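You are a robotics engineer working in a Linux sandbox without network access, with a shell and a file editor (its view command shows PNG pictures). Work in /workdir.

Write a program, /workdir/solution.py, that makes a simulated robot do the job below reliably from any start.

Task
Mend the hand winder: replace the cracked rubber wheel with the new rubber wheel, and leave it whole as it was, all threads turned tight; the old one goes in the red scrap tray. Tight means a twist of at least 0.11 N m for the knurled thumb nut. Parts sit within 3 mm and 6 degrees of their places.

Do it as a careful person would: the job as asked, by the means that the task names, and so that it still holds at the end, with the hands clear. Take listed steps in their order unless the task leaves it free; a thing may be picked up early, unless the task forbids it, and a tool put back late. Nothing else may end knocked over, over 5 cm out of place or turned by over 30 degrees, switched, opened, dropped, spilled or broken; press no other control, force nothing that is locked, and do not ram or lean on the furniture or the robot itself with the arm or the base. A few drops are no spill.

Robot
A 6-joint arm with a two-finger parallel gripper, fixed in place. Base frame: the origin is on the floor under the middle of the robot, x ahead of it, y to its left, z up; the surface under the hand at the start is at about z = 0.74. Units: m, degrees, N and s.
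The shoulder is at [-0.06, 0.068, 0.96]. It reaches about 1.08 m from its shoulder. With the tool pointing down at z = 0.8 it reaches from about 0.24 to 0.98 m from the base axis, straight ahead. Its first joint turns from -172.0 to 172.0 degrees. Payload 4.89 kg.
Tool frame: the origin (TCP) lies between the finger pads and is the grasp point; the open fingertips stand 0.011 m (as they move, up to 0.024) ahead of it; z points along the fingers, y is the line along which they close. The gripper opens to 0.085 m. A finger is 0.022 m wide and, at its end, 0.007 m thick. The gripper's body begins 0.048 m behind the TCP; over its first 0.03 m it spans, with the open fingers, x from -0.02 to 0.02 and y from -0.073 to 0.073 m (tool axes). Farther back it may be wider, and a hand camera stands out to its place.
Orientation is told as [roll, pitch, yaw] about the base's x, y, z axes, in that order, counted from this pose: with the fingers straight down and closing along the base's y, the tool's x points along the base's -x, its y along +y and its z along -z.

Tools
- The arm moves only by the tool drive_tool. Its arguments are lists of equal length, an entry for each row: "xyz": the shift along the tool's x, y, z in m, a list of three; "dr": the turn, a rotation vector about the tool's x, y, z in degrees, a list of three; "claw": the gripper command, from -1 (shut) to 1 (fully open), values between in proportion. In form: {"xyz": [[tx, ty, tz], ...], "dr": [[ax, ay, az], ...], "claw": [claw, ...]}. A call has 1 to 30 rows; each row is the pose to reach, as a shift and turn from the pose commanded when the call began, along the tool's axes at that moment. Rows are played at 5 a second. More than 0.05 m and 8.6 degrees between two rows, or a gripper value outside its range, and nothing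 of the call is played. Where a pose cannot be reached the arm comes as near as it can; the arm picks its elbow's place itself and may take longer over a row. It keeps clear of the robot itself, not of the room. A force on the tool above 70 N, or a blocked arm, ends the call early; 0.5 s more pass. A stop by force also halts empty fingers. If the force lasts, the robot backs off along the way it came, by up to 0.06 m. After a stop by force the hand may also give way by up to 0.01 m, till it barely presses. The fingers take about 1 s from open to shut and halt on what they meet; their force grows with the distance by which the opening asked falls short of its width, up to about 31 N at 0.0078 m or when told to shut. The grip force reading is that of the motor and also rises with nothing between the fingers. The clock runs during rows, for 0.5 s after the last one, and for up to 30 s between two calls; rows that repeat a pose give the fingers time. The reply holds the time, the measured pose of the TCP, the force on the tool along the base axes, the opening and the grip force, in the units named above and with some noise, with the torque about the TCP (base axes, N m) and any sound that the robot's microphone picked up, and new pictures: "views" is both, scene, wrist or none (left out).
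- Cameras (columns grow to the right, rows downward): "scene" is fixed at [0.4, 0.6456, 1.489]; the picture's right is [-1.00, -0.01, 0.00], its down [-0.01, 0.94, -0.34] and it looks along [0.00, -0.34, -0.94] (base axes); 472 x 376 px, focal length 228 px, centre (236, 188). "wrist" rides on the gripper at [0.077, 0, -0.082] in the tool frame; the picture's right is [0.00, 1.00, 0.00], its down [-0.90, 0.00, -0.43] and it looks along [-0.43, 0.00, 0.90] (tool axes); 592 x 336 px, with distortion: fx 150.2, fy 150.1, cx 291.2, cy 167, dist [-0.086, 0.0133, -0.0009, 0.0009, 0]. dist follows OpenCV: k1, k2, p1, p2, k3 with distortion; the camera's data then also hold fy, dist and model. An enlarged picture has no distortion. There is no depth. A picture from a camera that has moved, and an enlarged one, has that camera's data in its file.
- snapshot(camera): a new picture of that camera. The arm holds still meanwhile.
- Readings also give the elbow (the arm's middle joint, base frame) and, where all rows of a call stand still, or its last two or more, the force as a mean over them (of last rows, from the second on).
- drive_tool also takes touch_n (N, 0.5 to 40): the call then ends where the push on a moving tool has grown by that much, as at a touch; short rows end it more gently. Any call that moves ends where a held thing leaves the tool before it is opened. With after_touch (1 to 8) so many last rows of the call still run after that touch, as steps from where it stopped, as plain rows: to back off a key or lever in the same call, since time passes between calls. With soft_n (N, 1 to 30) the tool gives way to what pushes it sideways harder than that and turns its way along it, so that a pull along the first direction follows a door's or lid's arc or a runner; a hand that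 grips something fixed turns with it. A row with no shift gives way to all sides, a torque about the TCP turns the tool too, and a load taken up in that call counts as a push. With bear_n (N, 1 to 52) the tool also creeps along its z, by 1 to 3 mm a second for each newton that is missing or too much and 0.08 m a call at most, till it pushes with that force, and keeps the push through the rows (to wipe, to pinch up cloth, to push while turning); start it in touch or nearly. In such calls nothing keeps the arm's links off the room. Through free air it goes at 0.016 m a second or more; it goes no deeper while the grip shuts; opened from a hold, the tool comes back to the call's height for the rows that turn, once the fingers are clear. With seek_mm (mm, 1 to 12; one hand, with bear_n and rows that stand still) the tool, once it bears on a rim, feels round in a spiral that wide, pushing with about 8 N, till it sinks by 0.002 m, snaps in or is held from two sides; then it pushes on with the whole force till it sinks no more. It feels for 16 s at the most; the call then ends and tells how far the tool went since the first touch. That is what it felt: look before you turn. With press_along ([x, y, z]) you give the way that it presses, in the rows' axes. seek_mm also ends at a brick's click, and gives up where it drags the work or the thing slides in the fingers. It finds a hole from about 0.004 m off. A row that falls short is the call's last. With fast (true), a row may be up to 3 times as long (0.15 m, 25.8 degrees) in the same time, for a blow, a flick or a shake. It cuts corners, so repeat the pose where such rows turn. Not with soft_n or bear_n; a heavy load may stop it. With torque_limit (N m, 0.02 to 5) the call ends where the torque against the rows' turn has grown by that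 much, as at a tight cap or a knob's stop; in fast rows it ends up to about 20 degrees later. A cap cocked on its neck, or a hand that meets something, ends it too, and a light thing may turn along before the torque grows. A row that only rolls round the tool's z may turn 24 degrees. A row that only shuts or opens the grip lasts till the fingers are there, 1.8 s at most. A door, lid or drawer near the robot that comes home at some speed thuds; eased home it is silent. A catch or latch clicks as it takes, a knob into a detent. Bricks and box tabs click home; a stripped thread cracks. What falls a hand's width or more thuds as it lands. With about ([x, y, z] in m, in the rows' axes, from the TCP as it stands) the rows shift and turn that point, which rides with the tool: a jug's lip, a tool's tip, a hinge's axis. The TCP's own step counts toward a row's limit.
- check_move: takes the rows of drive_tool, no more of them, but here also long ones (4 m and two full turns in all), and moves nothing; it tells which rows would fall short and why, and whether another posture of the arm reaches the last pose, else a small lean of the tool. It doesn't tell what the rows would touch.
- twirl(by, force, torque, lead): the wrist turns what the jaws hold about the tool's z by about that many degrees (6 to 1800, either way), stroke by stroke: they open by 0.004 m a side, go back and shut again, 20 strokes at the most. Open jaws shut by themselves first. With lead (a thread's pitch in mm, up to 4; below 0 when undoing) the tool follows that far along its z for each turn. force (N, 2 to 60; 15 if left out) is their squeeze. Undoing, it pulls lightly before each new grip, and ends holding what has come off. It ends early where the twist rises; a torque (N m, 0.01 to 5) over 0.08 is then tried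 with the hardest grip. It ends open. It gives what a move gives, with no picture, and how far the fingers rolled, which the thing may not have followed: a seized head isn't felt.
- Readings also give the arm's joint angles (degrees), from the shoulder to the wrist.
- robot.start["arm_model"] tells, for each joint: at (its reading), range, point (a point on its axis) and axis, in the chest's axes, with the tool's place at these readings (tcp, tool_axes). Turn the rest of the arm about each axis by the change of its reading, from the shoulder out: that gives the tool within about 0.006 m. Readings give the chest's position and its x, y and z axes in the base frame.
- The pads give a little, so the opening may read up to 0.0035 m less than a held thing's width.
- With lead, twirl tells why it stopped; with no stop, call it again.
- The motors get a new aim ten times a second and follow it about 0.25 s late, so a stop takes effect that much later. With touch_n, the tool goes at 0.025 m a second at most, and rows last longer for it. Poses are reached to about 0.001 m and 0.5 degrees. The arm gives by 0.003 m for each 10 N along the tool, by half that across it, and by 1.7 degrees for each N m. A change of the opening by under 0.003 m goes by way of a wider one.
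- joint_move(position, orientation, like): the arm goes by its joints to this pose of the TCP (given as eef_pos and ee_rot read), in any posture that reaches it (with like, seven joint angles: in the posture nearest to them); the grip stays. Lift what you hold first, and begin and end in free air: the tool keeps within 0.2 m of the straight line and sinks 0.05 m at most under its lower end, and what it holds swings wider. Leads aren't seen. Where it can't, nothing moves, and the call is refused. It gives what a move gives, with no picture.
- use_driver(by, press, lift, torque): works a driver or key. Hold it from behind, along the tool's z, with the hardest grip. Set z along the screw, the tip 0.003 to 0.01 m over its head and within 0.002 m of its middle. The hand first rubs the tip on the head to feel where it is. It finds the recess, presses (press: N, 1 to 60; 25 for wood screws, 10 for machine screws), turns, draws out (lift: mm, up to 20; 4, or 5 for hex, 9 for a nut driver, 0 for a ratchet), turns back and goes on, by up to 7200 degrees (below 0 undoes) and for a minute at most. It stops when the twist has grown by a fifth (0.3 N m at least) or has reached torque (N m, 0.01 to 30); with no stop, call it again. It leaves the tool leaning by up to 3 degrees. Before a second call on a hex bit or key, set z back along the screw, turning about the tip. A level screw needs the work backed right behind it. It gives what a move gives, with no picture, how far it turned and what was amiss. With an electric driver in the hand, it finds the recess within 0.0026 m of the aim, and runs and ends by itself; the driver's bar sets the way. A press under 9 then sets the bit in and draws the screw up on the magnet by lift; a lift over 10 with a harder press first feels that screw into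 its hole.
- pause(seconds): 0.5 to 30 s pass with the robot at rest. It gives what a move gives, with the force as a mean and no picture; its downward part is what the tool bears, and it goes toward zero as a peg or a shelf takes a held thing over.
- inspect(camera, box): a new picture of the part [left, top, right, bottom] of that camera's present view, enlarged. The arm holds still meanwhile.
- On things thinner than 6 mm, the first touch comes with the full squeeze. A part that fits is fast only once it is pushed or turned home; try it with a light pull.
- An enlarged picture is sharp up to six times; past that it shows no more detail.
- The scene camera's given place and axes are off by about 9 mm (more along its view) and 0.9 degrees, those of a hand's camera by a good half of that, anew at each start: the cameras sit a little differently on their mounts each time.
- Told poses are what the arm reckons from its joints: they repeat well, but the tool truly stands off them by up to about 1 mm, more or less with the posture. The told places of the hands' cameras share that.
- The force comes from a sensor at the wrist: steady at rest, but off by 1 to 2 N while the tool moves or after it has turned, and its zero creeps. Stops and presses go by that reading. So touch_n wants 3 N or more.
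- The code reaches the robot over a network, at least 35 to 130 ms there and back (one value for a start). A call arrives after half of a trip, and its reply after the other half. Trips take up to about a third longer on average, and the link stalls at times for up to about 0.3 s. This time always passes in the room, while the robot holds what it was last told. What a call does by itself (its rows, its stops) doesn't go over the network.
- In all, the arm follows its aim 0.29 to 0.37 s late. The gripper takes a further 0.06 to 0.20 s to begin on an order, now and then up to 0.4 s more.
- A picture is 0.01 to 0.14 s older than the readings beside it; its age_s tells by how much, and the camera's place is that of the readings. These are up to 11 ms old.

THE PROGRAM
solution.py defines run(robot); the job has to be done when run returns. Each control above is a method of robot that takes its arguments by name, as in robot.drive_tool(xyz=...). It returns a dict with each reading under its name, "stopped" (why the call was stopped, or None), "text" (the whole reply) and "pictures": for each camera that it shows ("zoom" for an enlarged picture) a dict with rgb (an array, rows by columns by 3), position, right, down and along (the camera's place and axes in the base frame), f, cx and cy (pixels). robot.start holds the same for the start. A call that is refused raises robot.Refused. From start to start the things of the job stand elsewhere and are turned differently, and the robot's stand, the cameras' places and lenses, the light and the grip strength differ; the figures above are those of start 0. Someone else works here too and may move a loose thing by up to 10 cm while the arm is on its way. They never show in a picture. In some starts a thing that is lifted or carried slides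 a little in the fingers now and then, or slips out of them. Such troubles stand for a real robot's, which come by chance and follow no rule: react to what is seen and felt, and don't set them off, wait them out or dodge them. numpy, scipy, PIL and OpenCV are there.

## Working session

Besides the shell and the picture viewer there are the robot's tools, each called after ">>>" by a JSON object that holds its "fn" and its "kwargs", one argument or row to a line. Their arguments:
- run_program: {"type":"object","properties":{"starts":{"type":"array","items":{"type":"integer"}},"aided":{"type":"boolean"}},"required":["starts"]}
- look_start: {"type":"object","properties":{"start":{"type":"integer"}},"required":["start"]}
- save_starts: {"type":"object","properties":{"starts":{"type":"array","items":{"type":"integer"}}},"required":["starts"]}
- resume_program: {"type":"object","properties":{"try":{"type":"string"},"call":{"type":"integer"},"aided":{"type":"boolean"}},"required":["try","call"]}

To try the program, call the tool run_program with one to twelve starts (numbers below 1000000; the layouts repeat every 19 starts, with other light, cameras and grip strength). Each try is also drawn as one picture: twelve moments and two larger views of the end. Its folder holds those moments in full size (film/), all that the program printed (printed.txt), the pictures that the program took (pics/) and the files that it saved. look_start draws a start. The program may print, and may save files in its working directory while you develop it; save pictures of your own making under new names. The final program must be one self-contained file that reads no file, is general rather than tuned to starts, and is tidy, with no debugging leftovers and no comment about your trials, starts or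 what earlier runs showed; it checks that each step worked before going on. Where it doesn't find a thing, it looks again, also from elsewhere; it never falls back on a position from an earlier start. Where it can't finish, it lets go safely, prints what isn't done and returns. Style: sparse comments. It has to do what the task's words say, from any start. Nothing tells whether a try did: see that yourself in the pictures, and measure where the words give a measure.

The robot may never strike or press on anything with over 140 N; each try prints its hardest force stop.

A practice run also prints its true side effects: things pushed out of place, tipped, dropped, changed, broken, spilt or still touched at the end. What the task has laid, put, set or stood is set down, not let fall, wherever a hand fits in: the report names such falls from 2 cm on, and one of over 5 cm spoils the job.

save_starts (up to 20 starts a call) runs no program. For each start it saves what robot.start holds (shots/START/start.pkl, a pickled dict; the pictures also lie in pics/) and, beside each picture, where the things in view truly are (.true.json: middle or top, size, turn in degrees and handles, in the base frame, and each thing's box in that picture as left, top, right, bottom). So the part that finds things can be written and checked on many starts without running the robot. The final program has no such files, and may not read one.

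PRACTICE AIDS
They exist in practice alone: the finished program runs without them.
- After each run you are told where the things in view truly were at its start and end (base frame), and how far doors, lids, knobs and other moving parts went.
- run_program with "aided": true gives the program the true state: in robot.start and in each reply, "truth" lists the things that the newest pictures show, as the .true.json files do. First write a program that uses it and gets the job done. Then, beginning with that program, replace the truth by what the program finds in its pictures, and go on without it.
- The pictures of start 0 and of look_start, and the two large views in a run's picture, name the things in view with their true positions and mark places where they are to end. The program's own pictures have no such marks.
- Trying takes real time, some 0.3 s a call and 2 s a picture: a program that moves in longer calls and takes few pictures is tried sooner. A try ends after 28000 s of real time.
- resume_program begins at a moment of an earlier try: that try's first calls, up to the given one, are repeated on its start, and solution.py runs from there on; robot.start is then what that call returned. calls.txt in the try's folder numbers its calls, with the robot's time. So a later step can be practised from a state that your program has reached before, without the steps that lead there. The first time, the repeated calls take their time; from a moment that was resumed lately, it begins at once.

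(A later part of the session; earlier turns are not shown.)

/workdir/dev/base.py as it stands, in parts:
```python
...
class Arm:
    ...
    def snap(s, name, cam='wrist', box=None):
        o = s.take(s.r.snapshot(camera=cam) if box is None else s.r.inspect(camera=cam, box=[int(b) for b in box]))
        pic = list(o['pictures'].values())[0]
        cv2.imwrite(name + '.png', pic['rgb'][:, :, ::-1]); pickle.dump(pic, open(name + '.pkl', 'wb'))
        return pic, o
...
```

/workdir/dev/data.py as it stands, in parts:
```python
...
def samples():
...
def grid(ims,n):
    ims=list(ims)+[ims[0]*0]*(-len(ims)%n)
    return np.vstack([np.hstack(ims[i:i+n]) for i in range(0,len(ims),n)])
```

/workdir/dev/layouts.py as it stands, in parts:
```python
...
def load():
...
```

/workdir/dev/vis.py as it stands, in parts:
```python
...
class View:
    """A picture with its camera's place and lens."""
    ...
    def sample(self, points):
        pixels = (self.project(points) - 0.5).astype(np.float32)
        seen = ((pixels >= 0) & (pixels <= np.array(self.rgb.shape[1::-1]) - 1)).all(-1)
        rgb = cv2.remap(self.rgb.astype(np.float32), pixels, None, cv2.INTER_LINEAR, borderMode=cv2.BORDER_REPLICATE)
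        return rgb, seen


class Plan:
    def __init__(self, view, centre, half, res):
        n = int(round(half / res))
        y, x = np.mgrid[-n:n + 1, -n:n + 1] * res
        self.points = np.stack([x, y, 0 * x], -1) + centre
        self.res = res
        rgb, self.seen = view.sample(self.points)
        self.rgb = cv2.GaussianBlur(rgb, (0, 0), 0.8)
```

View /workdir/v/a.png

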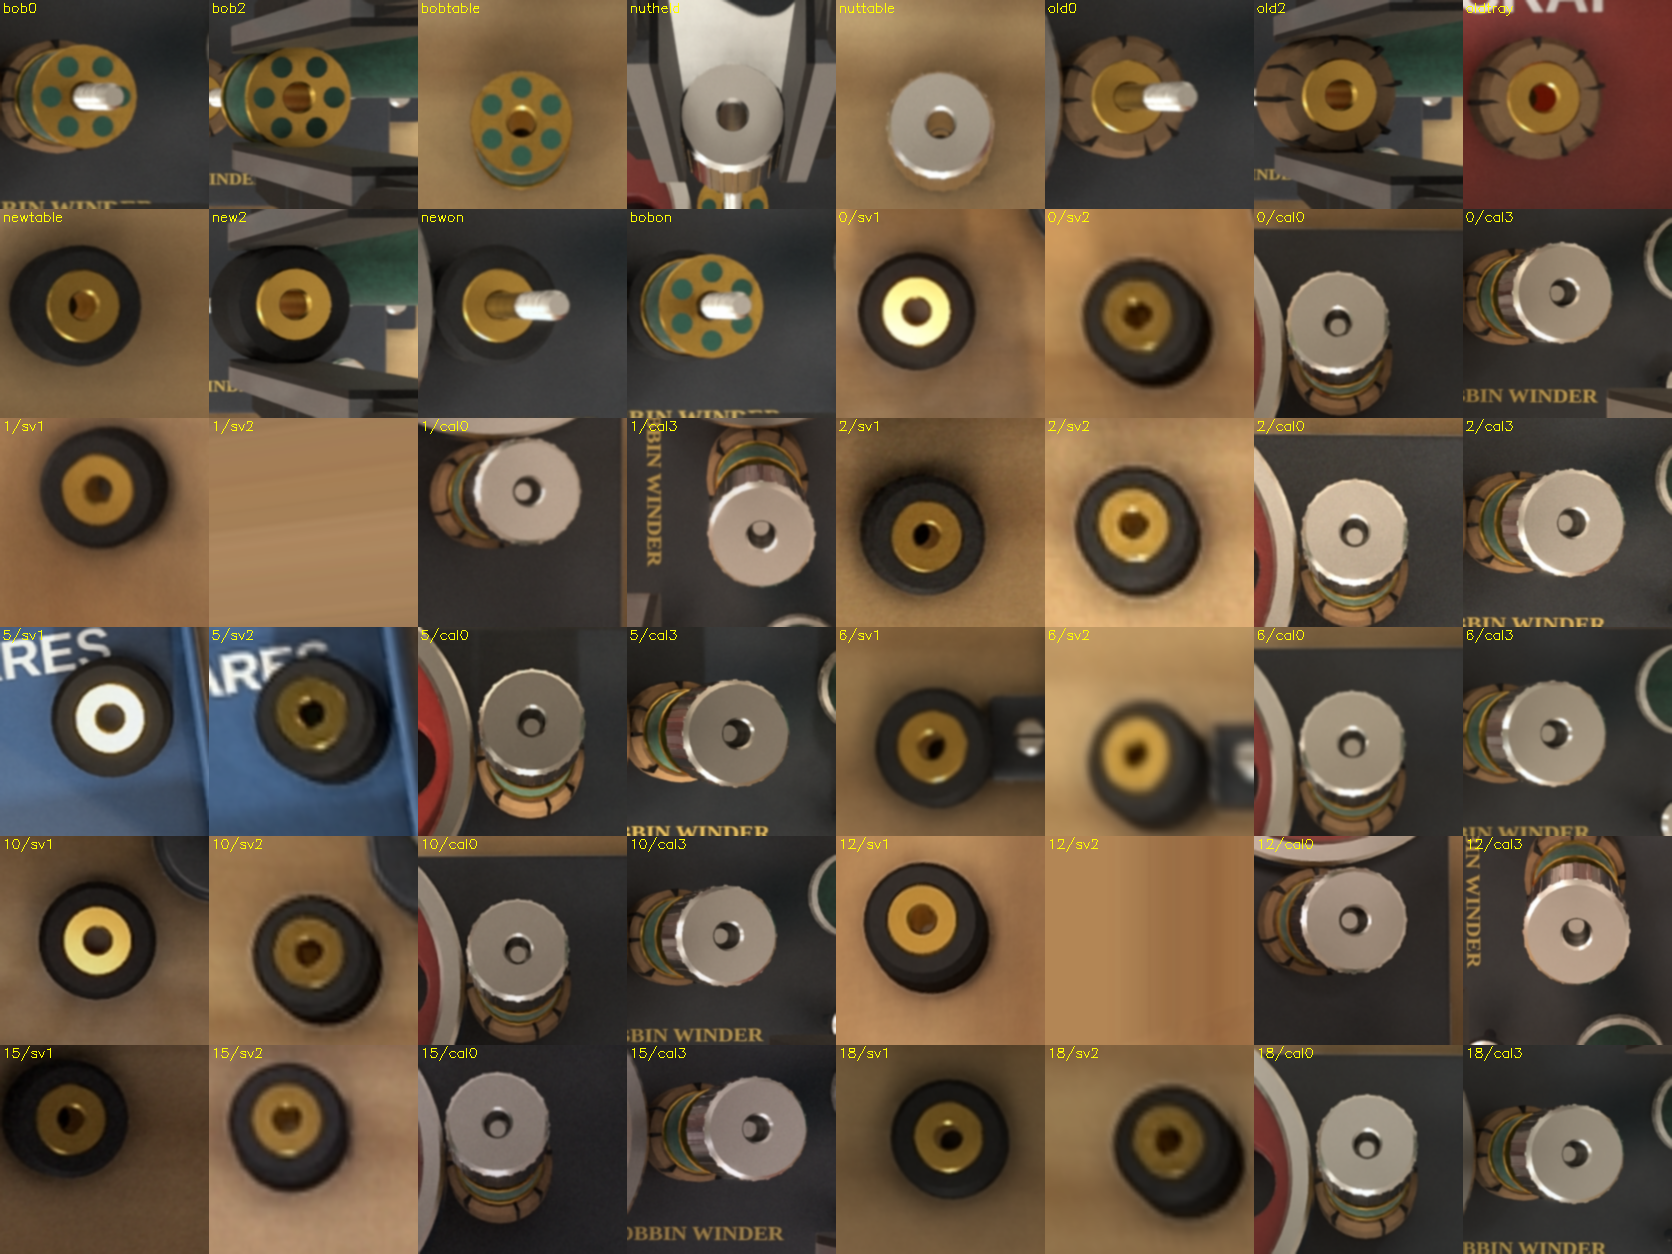

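```bash
cd /workdir && python - <<'E'
s=open('dev/vis.py').read()
s=s[:s.index('class Plan')]
s+='''def ramp(value, zero, one):
    return np.clip((value - zero) / (one - zero), 0, 1)


def redness(rgb):
    r, g, b = np.moveaxis(rgb.astype(np.float32), -1, 0)
    return (r - g - np.maximum(g - b, 0)) / (r + 10)


class Plan:
    """A view redrawn to scale on a plane, where round faces show as true circles."""

    def __init__(self, view, centre, half, res, axes=np.eye(3)):
        n = int(round(half / res))
        y, x = np.mgrid[-n:n + 1, -n:n + 1] * res
        self.points = np.stack([x, y, 0 * x], -1) @ axes.T + centre
        self.res = res
        rgb, self.seen = view.sample(self.points)
        self.rgb = cv2.GaussianBlur(rgb, (0, 0), max(0.7, 0.0004 / res))
        self.log = np.log(self.rgb + 12)
        slope = cv2.Sobel(self.log, -1, 1, 0) + 1j * cv2.Sobel(self.log, -1, 0, 1)
        slope *= max(0.7, 0.0004 / res)
        energy = (abs(slope) ** 2).sum(-1)
        self.busy = energy / (energy + 0.15)
        self.grain = (slope ** 2).sum(-1) / (energy + 0.15) * self.seen

    def ring(self, field, inner, outer, fold=0):
        """Mean, or its fold-times repeating part, of a field over a ring about each point."""
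        n = int(outer / self.res) + 2
        y, x = np.mgrid[-n:n + 1, -n:n + 1] * self.res
        r = np.hypot(x, y)
        kernel = np.clip(np.minimum(r - inner, outer - r) / self.res + 0.5, 0, 1)
        kernel = kernel / kernel.sum()
        if fold:
            kernel = kernel * np.exp(-1j * fold * np.arctan2(y, x))
        return fftconvolve(field, kernel, "same")

    def edge(self, radius):
        return self.ring(self.grain, radius - self.res / 2, radius + self.res / 2, 2).real

    def best(self, score):
        score = np.where(self.seen, score, 0)
        j, i = np.unravel_index(score.argmax(), score.shape)
        near = np.s_[max(j - 2, 0):j + 3, max(i - 2, 0):i + 3]
        weight = np.maximum(score[near] - 0.85 * score[j, i], 0)[..., None] + 1e-9
        return score[j, i], (self.points[near] * weight).sum((0, 1)) / weight.sum()


def crank_score(plan):
    red = ramp(redness(plan.rgb), 0.05, 0.35)
    holes = abs(plan.ring(red, 0.020, 0.033, 5))
    disc = plan.ring(red, 0.010, 0.042) - plan.ring(red, 0.046, 0.052)
    return ramp(holes, 0, 0.3) * ramp(disc, 0, 0.35) * ramp(plan.edge(0.0435), 0, 1)


def nut_score(plan):
    warm = plan.log[..., 0] - plan.log[..., 2]
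    plain = 1 - plan.ring(plan.busy, 0.0058, 0.0102)
    grey = ramp(abs(plan.ring(warm, 0.005, 0.011) - 0.1), 0.6, 0.3)
    outline = np.sqrt(ramp(plan.edge(0.0126), 0, 1) * ramp(plan.edge(0.0038), 0, 1))
    return outline * ramp(plain, 0.4, 0.85) * grey


def bobbin_score(plan):
    green = plan.log[..., 1] - plan.log[..., 0]
    mean = plan.ring(green, 0.007, 0.010)
    spread = np.sqrt(abs(plan.ring(green ** 2, 0.007, 0.010) - mean ** 2))
    return abs(plan.ring(green, 0.007, 0.010, 6)) / (spread + 0.02) * 1.5


def wheel_score(plan, new):
    warm = plan.log[..., 0] - plan.log[..., 2]
    step = plan.ring(plan.log[..., 0], 0.0045, 0.008) - plan.ring(plan.log[..., 0], 0.0102, 0.0132)
    tyre = plan.ring(warm, 0.0102, 0.0132)
    outline = ramp(plan.edge(0.009), 0, 1) * ramp(plan.edge(0.0038), -0.2, 0.4)
    if new:
        return outline * ramp(step, 0.2, 0.5) * ramp(abs(tyre - 0.05), 0.55, 0.35)
    return outline * ramp(tyre, 0.35, 0.55)


SCORE = {"nut": nut_score, "bobbin": bobbin_score, "new": lambda p: wheel_score(p, True), "old": lambda p: wheel_score(p, False)}
'''
open('dev/vis.py','w').write(s)
E
cat > dev/t1.py <<'E'
import sys,cv2,numpy as np,time
sys.path.insert(0,'dev')
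from vis import *; from data import *
prof={}
for n,k,p,c in samples():
    v=View(p); s=n.ljust(22)+k.ljust(7)
    for res in (.0006,.00025):
        pl=Plan(v,c,.03,res)
        for kk in SCORE:
            b,q=pl.best(SCORE[kk](pl)); s+=f' {kk[:3]}{"*" if kk==k else " "}{b:.2f}'
            if kk==k: Q=q
        s+=' |'
    pl=Plan(v,Q,.02,.0001); m=pl.rgb.shape[0]//2
    y,x=np.mgrid[-m:m+1,-m:m+1]; r=np.hypot(x,y).round().astype(int); e=(pl.grain*np.exp(-2j*np.arctan2(y,x))).real
    pr=np.bincount(r.ravel(),e.ravel())/np.bincount(r.ravel())
    pk=[(i/10,round(float(pr[i]),2)) for i in range(20,170) if pr[i]==pr[i-6:i+7].max() and pr[i]>.25]
    warm=pl.log[...,0]-pl.log[...,2]
    print(s,pk,'warm in %.2f tyre %.2f step %.2f'%(warm[(r>50)&(r<80)].mean(),warm[(r>102)&(r<132)].mean(),pl.log[...,0][(r>45)&(r<80)].mean()-pl.log[...,0][(r>102)&(r<132)].mean()))
E
python dev/t1.py
```

```text
006_start4/bob0       bobbin  nut 0.12 bob*0.89 new 0.40 old 0.14 | nut 0.13 bob*0.90 new 0.39 old 0.18 | [(3.1, 0.56), (13.2, 0.9)] warm in 0.54 tyre 0.84 step -0.07
006_start4/bob2       bobbin  nut 0.20 bob*0.95 new 0.17 old 0.22 | nut 0.20 bob*0.95 new 0.16 old 0.23 | [(2.5, 0.36), (4.4, 0.85), (5.8, 0.32), (12.7, 0.87)] warm in 0.72 tyre 0.84 step -0.01
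006_start4/bobtable   bobbin  nut 0.04 bob*0.96 new 0.03 old 0.35 | nut 0.05 bob*0.97 new 0.03 old 0.38 | [(2.2, 0.43), (4.3, 0.75), (5.6, 0.34), (11.0, 0.32), (12.7, 0.83), (15.4, 0.27)] warm in 0.61 tyre 0.86 step -0.14
006_start4/nutheld    nut     nut*0.67 bob 0.35 new 0.26 old 0.00 | nut*0.72 bob 0.35 new 0.34 old 0.01 | [(4.5, 0.82), (12.6, 0.7), (13.8, 0.43), (14.9, 0.36)] warm in 0.15 tyre 0.15 step 0.11
006_start4/nuttable   nut     nut*0.81 bob 0.24 new 0.04 old 0.02 | nut*0.83 bob 0.24 new 0.04 old 0.02 | [(3.4, 0.96), (13.2, 0.85)] warm in 0.17 tyre 0.20 step -0.02
006_start4/old0       old     nut 0.11 bob 0.32 new 0.08 old*0.43 | nut 0.13 bob 0.32 new 0.10 old*0.49 | [(3.9, 0.63), (9.1, 0.68), (15.7, 0.59)] warm in 0.89 tyre 0.50 step 0.27
006_start4/old2       old     nut 0.15 bob 0.27 new 0.36 old*0.69 | nut 0.15 bob 0.27 new 0.39 old*0.72 | [(3.8, 0.74), (9.4, 0.91), (13.8, 0.38)] warm in 1.06 tyre 0.52 step 0.70
006_start4/oldtray    old     nut 0.10 bob 0.38 new 0.12 old*0.78 | nut 0.12 bob 0.38 new 0.14 old*0.86 | [(3.2, 0.94), (9.1, 0.88), (13.7, 0.4), (15.5, 0.52)] warm in 1.06 tyre 0.57 step 0.27
007_start4/newtable   new     nut 0.08 bob 0.34 new*0.94 old 0.30 | nut 0.09 bob 0.35 new*0.97 old 0.29 | [(3.6, 0.77), (9.3, 0.98), (13.6, 0.58), (15.4, 0.75)] warm in 1.04 tyre 0.08 step 1.08
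007_start4/new2       new     nut 0.14 bob 0.30 new*0.92 old 0.04 | nut 0.15 bob 0.31 new*0.94 old 0.05 | [(3.7, 0.76), (9.2, 0.96), (13.6, 0.73)] warm in 1.05 tyre 0.08 step 1.51
007_start4/newon      new     nut 0.12 bob 0.31 new*0.73 old 0.00 | nut 0.13 bob 0.31 new*0.75 old 0.00 | [(2.3, 0.35), (3.9, 0.65), (9.3, 0.78), (13.6, 0.44), (15.3, 0.57)] warm in 0.89 tyre 0.08 step 1.01
007_start4/bobon      bobbin  nut 0.10 bob*0.92 new 0.19 old 0.09 | nut 0.10 bob*0.92 new 0.17 old 0.08 | [(3.2, 0.57), (13.3, 0.92)] warm in 0.54 tyre 0.83 step -0.06
0/sv1                 new     nut 0.09 bob 0.37 new*0.98 old 0.13 | nut 0.09 bob 0.37 new*0.99 old 0.14 | [(3.7, 0.98), (8.6, 0.99), (13.2, 0.86), (14.6, 0.98), (16.7, 0.35)] warm in 0.36 tyre 0.26 step 1.39
0/sv2                 new     nut 0.05 bob 0.28 new*0.88 old 0.43 | nut 0.06 bob 0.28 new*0.89 old 0.43 | [(3.3, 0.8), (8.8, 0.9), (12.9, 0.76), (14.8, 0.76)] warm in 0.98 tyre 0.28 step 0.79
0/cal0                nut     nut*0.89 bob 0.38 new 0.13 old 0.12 | nut*0.91 bob 0.38 new 0.14 old 0.15 | [(3.5, 0.96), (12.9, 0.94)] warm in 0.24 tyre 0.24 step 0.05
0/cal3                nut     nut*0.80 bob 0.41 new 0.13 old 0.07 | nut*0.84 bob 0.42 new 0.12 old 0.08 | [(3.4, 0.91), (12.6, 0.95)] warm in 0.27 tyre 0.25 step 0.07
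1/sv1                 new     nut 0.04 bob 0.30 new*0.97 old 0.27 | nut 0.05 bob 0.30 new*0.98 old 0.28 | [(3.4, 0.95), (8.9, 0.98), (13.9, 0.83), (15.2, 0.68)] warm in 1.05 tyre 0.16 step 1.13
1/sv2                 new     nut 0.00 bob 0.15 new*0.00 old 0.00 | nut 0.00 bob 0.16 new*0.00 old 0.00 | [] warm in 0.55 tyre 0.57 step 0.03
1/cal0                nut     nut*0.86 bob 0.40 new 0.11 old 0.08 | nut*0.89 bob 0.40 new 0.12 old 0.09 | [(2.1, 0.76), (3.6, 0.96), (13.3, 0.93), (15.7, 0.28)] warm in 0.23 tyre 0.22 step 0.03
1/cal3                nut     nut*0.78 bob 0.43 new 0.12 old 0.06 | nut*0.82 bob 0.43 new 0.13 old 0.08 | [(3.6, 0.92), (11.5, 0.28), (13.3, 0.95)] warm in 0.25 tyre 0.24 step -0.02
2/sv1                 new     nut 0.07 bob 0.32 new*0.96 old 0.40 | nut 0.07 bob 0.33 new*0.97 old 0.39 | [(3.1, 0.91), (8.9, 0.97), (13.2, 0.7), (15.1, 0.75), (16.8, 0.56)] warm in 1.13 tyre 0.17 step 1.00
2/sv2                 new     nut 0.06 bob 0.32 new*0.93 old 0.37 | nut 0.06 bob 0.32 new*0.95 old 0.38 | [(3.4, 0.87), (9.1, 0.95), (13.2, 0.72), (15.1, 0.92)] warm in 0.94 tyre 0.21 step 1.03
2/cal0                nut     nut*0.79 bob 0.36 new 0.09 old 0.10 | nut*0.77 bob 0.36 new 0.10 old 0.12 | [(2.0, 0.79), (3.6, 0.97), (13.4, 0.93), (15.7, 0.3)] warm in 0.24 tyre 0.22 step 0.01
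2/cal3                nut     nut*0.76 bob 0.37 new 0.10 old 0.04 | nut*0.77 bob 0.37 new 0.10 old 0.06 | [(3.6, 0.94), (13.4, 0.95)] warm in 0.23 tyre 0.22 step -0.03
5/sv1                 new     nut 0.12 bob 0.28 new*0.98 old 0.00 | nut 0.13 bob 0.29 new*0.99 old 0.00 | [(3.7, 0.99), (8.7, 0.99), (13.2, 0.8), (15.0, 0.87)] warm in 0.02 tyre 0.23 step 1.24
5/sv2                 new     nut 0.09 bob 0.21 new*0.84 old 0.00 | nut 0.10 bob 0.21 new*0.85 old 0.00 | [(2.7, 0.87), (4.9, 0.47), (7.5, 0.65), (8.9, 0.85), (13.3, 0.66), (15.1, 0.68)] warm in 0.95 tyre 0.12 step 0.63
5/cal0                nut     nut*0.82 bob 0.36 new 0.11 old 0.13 | nut*0.84 bob 0.36 new 0.13 old 0.13 | [(2.0, 0.86), (3.5, 0.95), (13.5, 0.9)] warm in 0.25 tyre 0.24 step -0.08
5/cal3                nut     nut*0.69 bob 0.37 new 0.17 old 0.06 | nut*0.76 bob 0.38 new 0.14 old 0.09 | [(3.6, 0.89), (11.7, 0.42), (13.5, 0.93)] warm in 0.23 tyre 0.23 step -0.08
6/sv1                 new     nut 0.15 bob 0.34 new*0.95 old 0.41 | nut 0.17 bob 0.34 new*0.96 old 0.42 | [(3.3, 0.82), (9.1, 0.96), (14.6, 0.8)] warm in 1.08 tyre 0.15 step 1.04
6/sv2                 new     nut 0.19 bob 0.26 new*0.92 old 0.32 | nut 0.20 bob 0.26 new*0.93 old 0.31 | [(3.0, 0.9), (8.9, 0.93), (12.6, 0.63)] warm in 0.90 tyre 0.33 step 0.84
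6/cal0                nut     nut*0.80 bob 0.38 new 0.10 old 0.08 | nut*0.83 bob 0.38 new 0.12 old 0.09 | [(2.1, 0.79), (3.5, 0.94), (11.6, 0.4), (13.2, 0.94), (15.7, 0.28)] warm in 0.24 tyre 0.22 step -0.00
6/cal3                nut     nut*0.83 bob 0.40 new 0.17 old 0.01 | nut*0.86 bob 0.40 new 0.16 old 0.02 | [(3.5, 0.9), (11.3, 0.35), (13.1, 0.94)] warm in 0.23 tyre 0.21 step -0.01
10/sv1                new     nut 0.11 bob 0.36 new*0.98 old 0.16 | nut 0.15 bob 0.36 new*0.99 old 0.18 | [(3.8, 0.99), (8.6, 0.99), (13.1, 0.92), (14.6, 0.99), (16.7, 0.31)] warm in 0.71 tyre 0.15 step 1.64
10/sv2                new     nut 0.11 bob 0.29 new*0.91 old 0.38 | nut 0.10 bob 0.29 new*0.92 old 0.39 | [(3.0, 0.9), (5.1, 0.49), (7.1, 0.64), (8.9, 0.93), (13.1, 0.81), (14.9, 0.75)] warm in 0.94 tyre 0.17 step 0.84
10/cal0               nut     nut*0.86 bob 0.39 new 0.09 old 0.06 | nut*0.88 bob 0.39 new 0.10 old 0.08 | [(2.0, 0.71), (3.4, 0.95), (12.9, 0.94)] warm in 0.22 tyre 0.20 step 0.04
10/cal3               nut     nut*0.83 bob 0.41 new 0.16 old 0.02 | nut*0.89 bob 0.41 new 0.18 old 0.02 | [(3.4, 0.93), (12.6, 0.94)] warm in 0.21 tyre 0.20 step 0.12
12/sv1                new     nut 0.03 bob 0.31 new*0.96 old 0.26 | nut 0.03 bob 0.32 new*0.98 old 0.26 | [(3.8, 0.98), (8.6, 0.99), (13.3, 0.92), (15.0, 0.68)] warm in 1.06 tyre 0.18 step 1.18
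12/sv2                new     nut 0.01 bob 0.16 new*0.00 old 0.00 | nut 0.01 bob 0.16 new*0.00 old 0.00 | [] warm in 0.73 tyre 0.72 step -0.01
12/cal0               nut     nut*0.82 bob 0.39 new 0.11 old 0.12 | nut*0.80 bob 0.41 new 0.11 old 0.14 | [(2.0, 0.69), (3.5, 0.98), (13.4, 0.94), (15.5, 0.3)] warm in 0.23 tyre 0.24 step 0.03
12/cal3               nut     nut*0.81 bob 0.36 new 0.18 old 0.06 | nut*0.81 bob 0.37 new 0.16 old 0.07 | [(3.6, 0.94), (11.7, 0.35), (13.2, 0.94)] warm in 0.26 tyre 0.25 step -0.01
15/sv1                new     nut 0.06 bob 0.32 new*0.96 old 0.29 | nut 0.07 bob 0.32 new*0.97 old 0.30 | [(3.1, 0.89), (8.9, 0.97), (13.1, 0.6), (14.8, 0.7), (16.8, 0.6)] warm in 1.00 tyre 0.08 step 1.11
15/sv2                new     nut 0.06 bob 0.30 new*0.94 old 0.20 | nut 0.06 bob 0.31 new*0.95 old 0.21 | [(3.3, 0.81), (8.9, 0.95), (13.6, 0.79), (15.0, 0.8)] warm in 0.85 tyre 0.09 step 0.98
15/cal0               nut     nut*0.86 bob 0.41 new 0.11 old 0.01 | nut*0.87 bob 0.42 new 0.11 old 0.01 | [(2.4, 0.59), (3.5, 0.96), (13.1, 0.93), (15.2, 0.27)] warm in 0.15 tyre 0.14 step 0.03
15/cal3               nut     nut*0.79 bob 0.39 new 0.12 old 0.00 | nut*0.87 bob 0.40 new 0.13 old 0.00 | [(3.5, 0.91), (11.2, 0.35), (12.8, 0.95)] warm in 0.15 tyre 0.15 step 0.02
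18/sv1                new     nut 0.04 bob 0.33 new*0.96 old 0.40 | nut 0.05 bob 0.33 new*0.97 old 0.41 | [(3.1, 0.82), (8.9, 0.97), (13.0, 0.65), (15.1, 0.92)] warm in 1.00 tyre 0.10 step 1.15
18/sv2                new     nut 0.06 bob 0.22 new*0.92 old 0.30 | nut 0.06 bob 0.22 new*0.93 old 0.33 | [(3.3, 0.9), (9.0, 0.93), (12.9, 0.71), (14.7, 0.7)] warm in 0.90 tyre 0.22 step 0.86
18/cal0               nut     nut*0.88 bob 0.37 new 0.14 old 0.03 | nut*0.91 bob 0.37 new 0.13 old 0.02 | [(3.4, 0.96), (12.8, 0.94)] warm in 0.15 tyre 0.15 step 0.13
18/cal3               nut     nut*0.83 bob 0.41 new 0.12 old 0.00 | nut*0.82 bob 0.42 new 0.11 old 0.00 | [(3.4, 0.92), (12.4, 0.96)] warm in 0.18 tyre 0.16 step 0.18
```

```bash
cd /workdir && cat > dev/t2.py <<'E'
import sys,cv2,numpy as np,time,pickle,glob
sys.path.insert(0,'dev')
from vis import *; from data import *; import layouts
L=layouts.load()
def crank(s):
    l=L[s%19]; a=np.radians(l['yaw']); return np.array([l['N'][0]-.065*np.cos(a),l['N'][1]-.065*np.sin(a),.768])
ims=[]
def test(n,p,c):
    pl=Plan(View(p),c,.4,.0015); sc=crank_score(pl); d=np.linalg.norm(pl.points-c,axis=-1)
    b,q=pl.best(sc*(d<.06)); b2,q2=pl.best(sc*(d>.06))
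    im=Plan(View(p),c,.1,.0015).rgb[::-1].astype(np.uint8).copy(); cv2.putText(im,n,(2,12),0,.4,(255,255,0),1); cv2.putText(im,'%.2f %.2f'%(b,b2),(2,130),0,.5,(0,255,255),1); ims.append(im)
for s in range(0,38):
    st=pickle.load(open(f'shots/{s}/start.pkl','rb'))
    test(f'{s}w',st['pictures']['wrist'],crank(s))
for s in [0,1,2,3,5,6,10,12,15,18]:
    for n in ['sc','sv0','sv1','sv2','cal0']:
        try: test(f'{s}{n}',pickle.load(open(f'runs/009_start{s}/{n}.pkl','rb')),crank(s))
        except FileNotFoundError: pass
cv2.imwrite('v/a.png',grid(ims,12)[:,:,::-1])
E
time python dev/t2.py
```

```text
real	0m19.226s
user	0m16.515s
sys	0m2.796s
```

View /workdir/v/a.png

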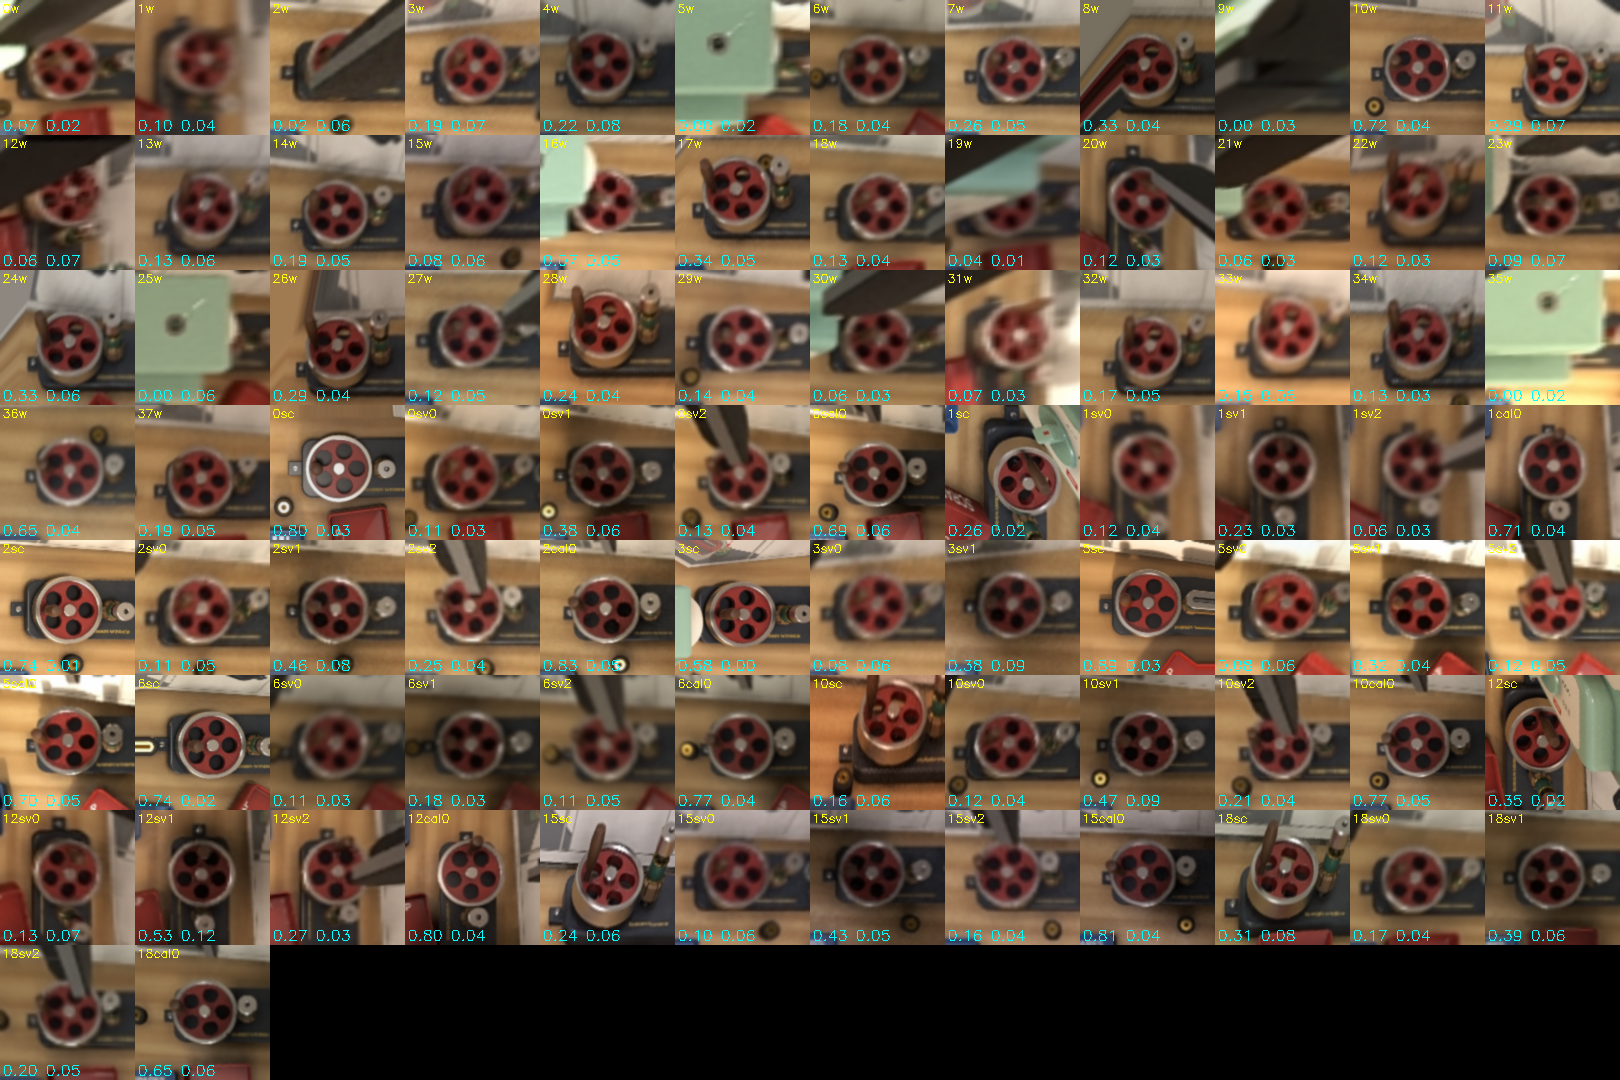

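```bash
cd /workdir && cat > dev/t3.py <<'E'
import sys,cv2,numpy as np,time,pickle,glob
sys.path.insert(0,'dev')
from vis import *; from data import *; import layouts
L=layouts.load()
ims=[]
for s in [0,1,2,5,6,10,12,15,18]:
    l=L[s%19]; A=Rotation.from_euler('z',l['yaw'],degrees=True).as_matrix(); c=np.array(l['N']+[.74])+A@[-.08,-.08,0]
    U=0
    for n in ['sv0','sv1','sv2','cal0']:
        pl=Plan(View(pickle.load(open(f'runs/009_start{s}/{n}.pkl','rb'))),c,.36,.004,A)
        a=pl.log[...,0]-pl.log[...,1]; b=pl.log[...,1]-pl.log[...,2]
        m=pl.seen&(a>.1)&(b>.25)&(a<b*1.2)
        a0,b0=np.median(a[m]),np.median(b[m])
        t=(a*a0+b*b0)/(a0*a0+b0*b0); off=(a*b0-b*a0)/np.hypot(a0,b0)
        w=pl.seen&(t>.65)&(abs(off)<.1)
        U=U+w
        if n in('sv1','cal0'):
            im=pl.rgb.astype(np.uint8); ims.append(im[::-1].copy()); im=im.copy(); im[w]=(0,160,0); ims.append(im[::-1].copy())
    ims.append(np.dstack([U*60]*3).astype(np.uint8)[::-1]); print(s,a0,b0)
cv2.imwrite('v/a.png',grid(ims,10)[:,:,::-1])
E
time python dev/t3.py
```

```text
0 0.26693583 0.41682386
1 0.27706528 0.3863883
2 0.24047089 0.39355516
5 0.24826741 0.4093125
6 0.22638822 0.3777058
10 0.23730278 0.35417128
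12 0.29843187 0.39798737
15 0.24649811 0.2946279
18 0.22157001 0.36784744
real	0m1.881s
user	0m1.864s
sys	0m0.159s
```

View /workdir/v/a.png

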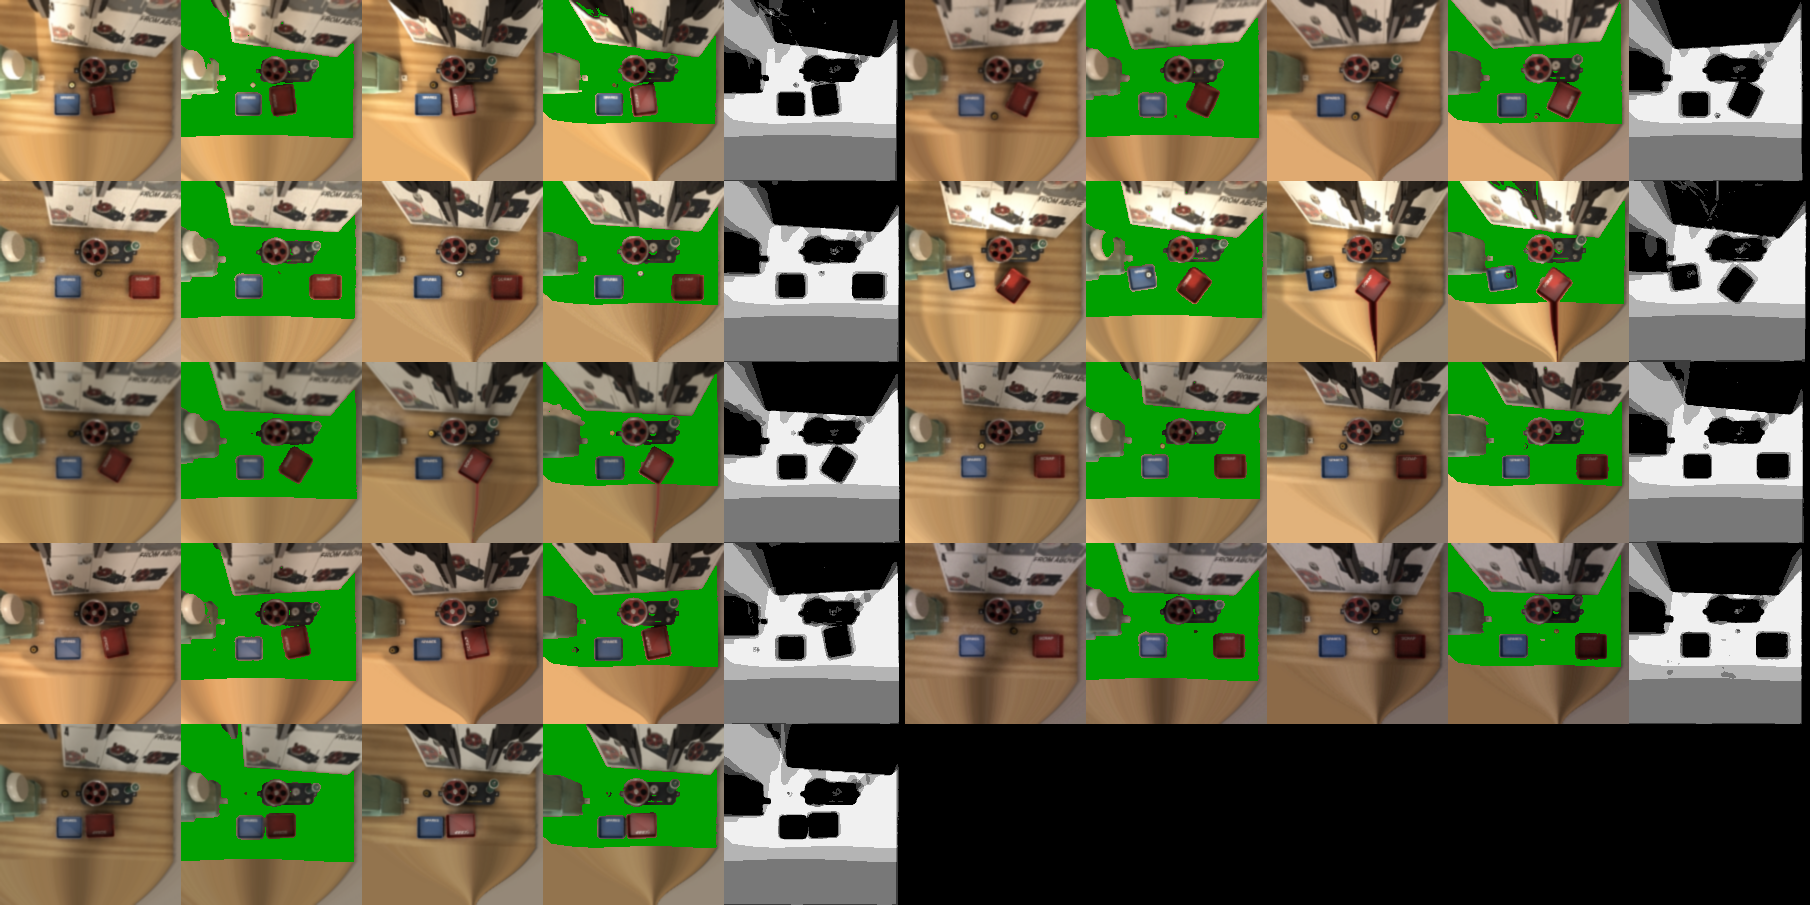

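```bash
cd /workdir && sed -n '/^def run/,$p' runs/008_start4/solution.py; grep -v "^go\|^t[0-9]" runs/008_start4/printed.txt | tail -42 | cut -c1-210; for s in 0 1 2 5 6 10 12 15 18; do echo $s $(grep "^go" runs/009_start$s/printed.txt | sed -E 's/.*\] \[[-0-9., ]*, ([-0-9.]+)\] F \[[^]]*\] \[[^,]*,[^,]*, ([-0-9.]+)\].*/\1:\2/' | tr '\n' ' '); done
```

```text
def run(robot):
    a = Arm(robot)
    N = np.array([0.534, 0.617, 0.])
    Z = lambda z: np.array([0,0,z])
    A=np.array([.56,.52,0]); B=np.array([.49,.52,0]); W=np.array([.459,.42,0])
    a.go(A+Z(.83),rot(90),claw=cl(.04))
    a.go(A+Z(.83),rot(180)); a.go(A+Z(.7675),hold=2); OP, SH = cl(.034), cl(.018); rows(a, [(0,0,SH)]*3, 'shut')
    a.go(A+Z(.83)); a.go(N+Z(.83),hold=2); a.go(N+Z(.822),hold=2)
    rows(a, [(0,0,SH)]*3, 'seek', bear_n=5, seek_mm=3); a.sync(); print(a.last['text']); pics(a,'nutin',a.p-Z(.013))
    for k in range(16):
        o=rows(a, [(0,22.5*(i+1),SH) for i in range(8)]+[(0,180,SH)]*3, f'stroke{k}', torque_limit=.08)
        if o['stopped']: break
        if k<2 or k==8:
            rows(a, [(-.004,0,SH)]*3,'pull'); pics(a,f't{k}',N+Z(.8)); rows(a, [(.004,0,SH)]*3,'unpull')
        rows(a, [(0,0,OP),(.0005,0,OP)]+[(.0005,-22.5*(i+1),OP) for i in range(8)]+[(.0005,-180,OP)]+[(.0005,-180,SH)]*3, 'back')
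    pics(a,'tight0',N+Z(.796))
    for i in range(12):
        o=rows(a, [(0,4,SH)]*3,'more')
        if abs(o['ft_torque'][2])>.2: break
    pics(a,'tight1',N+Z(.796))
    rows(a, [(0,0,OP)]*3,'open'); rows(a, [(0,0,SH)]*3,'shut')
    for i in range(10): rows(a, [(0,-4,SH)]*3,'undo')
    rows(a, [(0,0,OP)]*3,'open')
    o=a.take(robot.twirl(by=180,force=25,torque=.18,lead=1)); a.sync(); show('twirl',o); pics(a,'tight2',N+Z(.796))
    rows(a, [(0,0,SH)]*3,'shut')
    for i in range(2): rows(a, [(0,-2,SH)]*3,'undo')
    rows(a, [(0,0,OP)]*3,'open')
    a.go(N+Z(.85))
back [0.5347, 0.6169, 0.8128] [0.1, -0.1, -179.8] F [0.26, -0.77, 0.5] [0.07, 0.04, -0.03] w 0.0264 42.2 None t 342.4 {}
stroke5 [0.5342, 0.6167, 0.8123] [0.2, -0.1, -0.1] F [-3.77, 4.04, -1.48] [-0.3, -0.79, 0.01] w 0.0264 41.8 None t 345.3 {}
back [0.5347, 0.6168, 0.8114] [0.1, 0.0, -179.8] F [-0.06, -0.58, -0.26] [0.01, -0.01, -0.01] w 0.0264 41.8 None t 349.8 {}
stroke6 [0.5341, 0.6168, 0.811] [0.0, 0.0, 0.1] F [-4.44, 4.2, -4.22] [-0.34, -0.8, -0.03] w 0.0264 42.3 None t 352.8 {}
back [0.5343, 0.6168, 0.8106] [0.0, 0.0, 179.8] F [-0.25, 0.19, 0.36] [-0.17, -0.07, -0.02] w 0.0264 41.9 None t 357.3 {}
stroke7 [0.5344, 0.6169, 0.8102] [-0.1, 0.0, -0.1] F [-4.11, 3.38, -4.58] [-0.37, -0.79, -0.01] w 0.0264 41.8 None t 360.7 {}
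back [0.5346, 0.6169, 0.8105] [0.1, 0.0, -179.8] F [0.65, -0.51, -0.52] [0.1, 0.11, -0.03] w 0.0264 41.6 None t 365.9 {}
stroke8 [0.5341, 0.6169, 0.81] [0.0, -0.1, 0.1] F [-4.99, 4.33, -4.33] [-0.39, -0.87, -0.03] w 0.0264 42.4 None t 369.6 {}
pull [0.5341, 0.6169, 0.81] [0.1, -0.1, 0.1] F [-4.0, 4.89, -13.52] [-0.32, -0.89, -0.03] w 0.0264 41.7 None t 370.9 {}
unpull [0.5341, 0.6169, 0.81] [0.1, -0.1, 0.1] F [-6.07, 2.52, -4.4] [-0.38, -0.84, -0.03] w 0.0264 42.4 None t 372.5 {}
back [0.5342, 0.6168, 0.8098] [-0.2, -0.2, -179.8] F [-0.26, 0.3, 0.15] [-0.1, -0.06, -0.03] w 0.0264 42.3 None t 377.1 {}
stroke9 [0.5345, 0.6167, 0.809] [-0.1, -0.2, 0.1] F [-4.4, 3.06, -4.25] [-0.33, -0.81, -0.01] w 0.0264 42.1 None t 381.6 {}
back [0.5346, 0.6167, 0.8093] [0.0, 0.0, -179.9] F [0.84, -0.08, -0.12] [0.1, -0.05, 0.0] w 0.0264 41.9 None t 386.3 {}
stroke10 [0.534, 0.6167, 0.8088] [-0.1, 0.0, -0.1] F [-4.16, 4.39, -3.85] [-0.38, -0.79, -0.03] w 0.0264 41.9 None t 390.1 {}
back [0.5342, 0.6167, 0.8085] [-0.1, -0.1, -179.8] F [0.12, -0.02, 0.36] [0.0, 0.05, -0.02] w 0.0264 41.8 None t 394.8 {}
stroke11 [0.5344, 0.6167, 0.8081] [-0.1, -0.1, 12.5] F [-3.5, 4.0, -3.7] [-0.4, -0.67, -0.11] w 0.0264 42.3 stopped in row 9: the torque grew by the amount asked; the commanded pose is now the measured one t 39
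tight0 [('new rub', [0.534, 0.617, 0.763], 0, -163.0), ('brass b', [0.534, 0.617, 0.775], 0, 90.0), ('knurled', [0.534, 0.617, 0.789], 0, -72.0), ('cracked', [0.664, 0.483, 0.75], 0, 1.0)]
more [0.5344, 0.6167, 0.8081] [0.0, -0.1, 9.4] F [-3.76, 3.47, -4.1] [-0.37, -0.73, 0.16] w 0.0264 41.7 None t 399.3 {}
more [0.5344, 0.6167, 0.808] [0.0, -0.1, 5.5] F [-4.25, 4.19, -4.33] [-0.47, -0.82, 0.16] w 0.0264 42.5 None t 400.7 {}
more [0.5344, 0.6167, 0.808] [0.0, -0.1, 1.6] F [-4.21, 3.94, -4.16] [-0.41, -0.83, 0.18] w 0.0264 41.8 None t 402.0 {}
more [0.5344, 0.6167, 0.808] [0.0, -0.1, -2.5] F [-4.3, 3.79, -4.54] [-0.4, -0.85, 0.14] w 0.0264 42.2 None t 403.3 {}
more [0.5343, 0.6167, 0.808] [0.0, -0.1, -6.2] F [-4.52, 4.25, -4.68] [-0.46, -0.86, 0.27] w 0.026 42.5 None t 404.7 {}
tight1 [('new rub', [0.534, 0.617, 0.763], 0, -163.0), ('brass b', [0.534, 0.617, 0.775], 0, 90.0), ('knurled', [0.534, 0.617, 0.788], 0, -87.0)]
open [0.5343, 0.6167, 0.808] [-0.1, -0.1, -6.7] F [-4.7, 4.43, -4.62] [-0.43, -0.9, 0.01] w 0.0336 0.1 None t 406.7 {}
shut [0.5343, 0.6167, 0.8081] [-0.1, -0.1, -6.6] F [-4.66, 4.45, -4.33] [-0.44, -0.88, 0.04] w 0.026 41.4 None t 408.6 {}
undo [0.5343, 0.6167, 0.8081] [-0.1, -0.1, -3.1] F [-5.06, 4.28, -4.41] [-0.43, -0.92, -0.18] w 0.026 41.6 None t 410.0 {}
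undo [0.5343, 0.6167, 0.8081] [-0.1, -0.1, 1.0] F [-4.62, 4.19, -4.39] [-0.38, -0.81, -0.19] w 0.026 41.9 None t 411.3 {}
undo [0.5343, 0.6167, 0.8081] [-0.1, -0.1, 5.0] F [-4.36, 4.28, -4.3] [-0.43, -0.81, -0.13] w 0.026 41.5 None t 412.7 {}
undo [0.5343, 0.6167, 0.8081] [-0.1, -0.1, 9.1] F [-4.33, 4.19, -3.96] [-0.41, -0.83, -0.1] w 0.026 41.5 None t 414.0 {}
undo [0.5343, 0.6168, 0.8082] [-0.1, -0.1, 13.1] F [-4.0, 3.62, -4.1] [-0.34, -0.72, -0.09] w 0.026 41.5 None t 415.3 {}
undo [0.5343, 0.6168, 0.8082] [-0.1, -0.1, 17.1] F [-3.73, 3.7, -3.45] [-0.37, -0.7, -0.05] w 0.026 41.7 None t 416.7 {}
undo [0.5343, 0.6168, 0.8082] [-0.1, -0.1, 21.2] F [-3.71, 3.42, -3.47] [-0.31, -0.7, -0.02] w 0.026 42.0 None t 418.0 {}
undo [0.5343, 0.6168, 0.8082] [-0.1, -0.1, 25.0] F [-3.72, 3.48, -3.3] [-0.33, -0.67, -0.01] w 0.026 41.6 None t 419.4 {}
undo [0.5343, 0.6168, 0.8082] [-0.1, -0.1, 29.2] F [-3.24, 3.25, -3.31] [-0.33, -0.61, -0.01] w 0.026 41.4 None t 420.7 {}
undo [0.5343, 0.6168, 0.8082] [-0.1, -0.1, 33.2] F [-3.28, 3.32, -3.03] [-0.32, -0.6, -0.02] w 0.026 41.3 None t 422.1 {}
open [0.5343, 0.6168, 0.8082] [-0.1, -0.1, 33.2] F [-3.27, 3.37, -3.0] [-0.37, -0.61, 0.0] w 0.0336 0.0 None t 423.6 {}
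twirl [0.5347, 0.6174, 0.8084] [-0.1, -0.1, 51.7] F [-2.21, 2.56, -2.73] [-0.25, -0.4, 0.01] w 0.0388 0.1 the twist at the wrist rose to the torque asked for t 438.3 {'fingers rolled': 28.0, 'strokes': 2}
tight2 [('new rub', [0.534, 0.617, 0.763], 0, -163.0), ('brass b', [0.534, 0.617, 0.775], 0, 90.0), ('knurled', [0.534, 0.617, 0.789], 0, -85.0), ('cracked', [0.664, 0.483, 0.75], 0, 1.0)]
shut [0.5347, 0.6174, 0.8085] [-0.1, -0.1, 51.7] F [-2.19, 2.63, -2.61] [-0.27, -0.42, 0.01] w 0.0264 42.0 None t 440.5 {}
undo [0.5347, 0.6174, 0.8085] [-0.1, -0.1, 53.0] F [-2.61, 2.72, -2.34] [-0.26, -0.46, -0.2] w 0.0264 42.4 None t 441.9 {}
undo [0.5347, 0.6174, 0.8085] [-0.1, -0.1, 55.4] F [-2.73, 2.51, -2.53] [-0.23, -0.46, -0.19] w 0.0264 42.3 None t 443.2 {}
open [0.5347, 0.6174, 0.8085] [-0.1, -0.1, 55.4] F [-2.53, 2.38, -2.55] [-0.25, -0.47, 0.01] w 0.0336 0.1 None t 444.8 {}
0 0.0:-0.02 89.9:-0.03 89.9:-0.02 89.9:-0.03 89.9:-0.03 179.9:-0.03 90.1:-0.01 0.0:0.0
1 0.0:-0.02 0.0:0.0 0.0:-0.01 0.0:-0.02 0.0:0.0 90.1:0.09 0.1:-0.01 -90.2:-0.09
2 0.1:-0.01 90.2:0.12 90.1:0.11 90.1:0.11 90.1:0.12 179.9:0.17 90.0:0.11 0.0:0.0
5 -0.1:0.01 89.9:-0.02 89.8:-0.01 89.8:-0.01 89.8:0.0 -179.9:-0.02 90.2:0.0 0.0:-0.01
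6 0.0:-0.01 90.1:0.06 90.0:0.04 90.0:0.06 90.0:0.06 180.0:0.08 90.1:0.06 0.2:0.0
10 0.0:0.02 89.8:-0.01 90.2:0.02 90.2:-0.01 90.2:0.02 179.8:0.02 89.9:0.01 0.1:0.0
12 0.0:0.0 0.0:0.02 0.0:0.01 0.0:0.0 0.0:0.02 90.0:0.01 -0.1:0.02 -90.1:0.04
15 0.1:0.01 89.8:-0.06 89.7:-0.07 89.7:-0.06 89.7:-0.07 179.9:-0.06 90.2:-0.06 0.0:-0.01
18 0.0:0.0 89.9:-0.15 89.8:-0.16 89.8:-0.16 89.8:-0.17 -180.0:-0.22 90.0:-0.17 0.0:0.02
```

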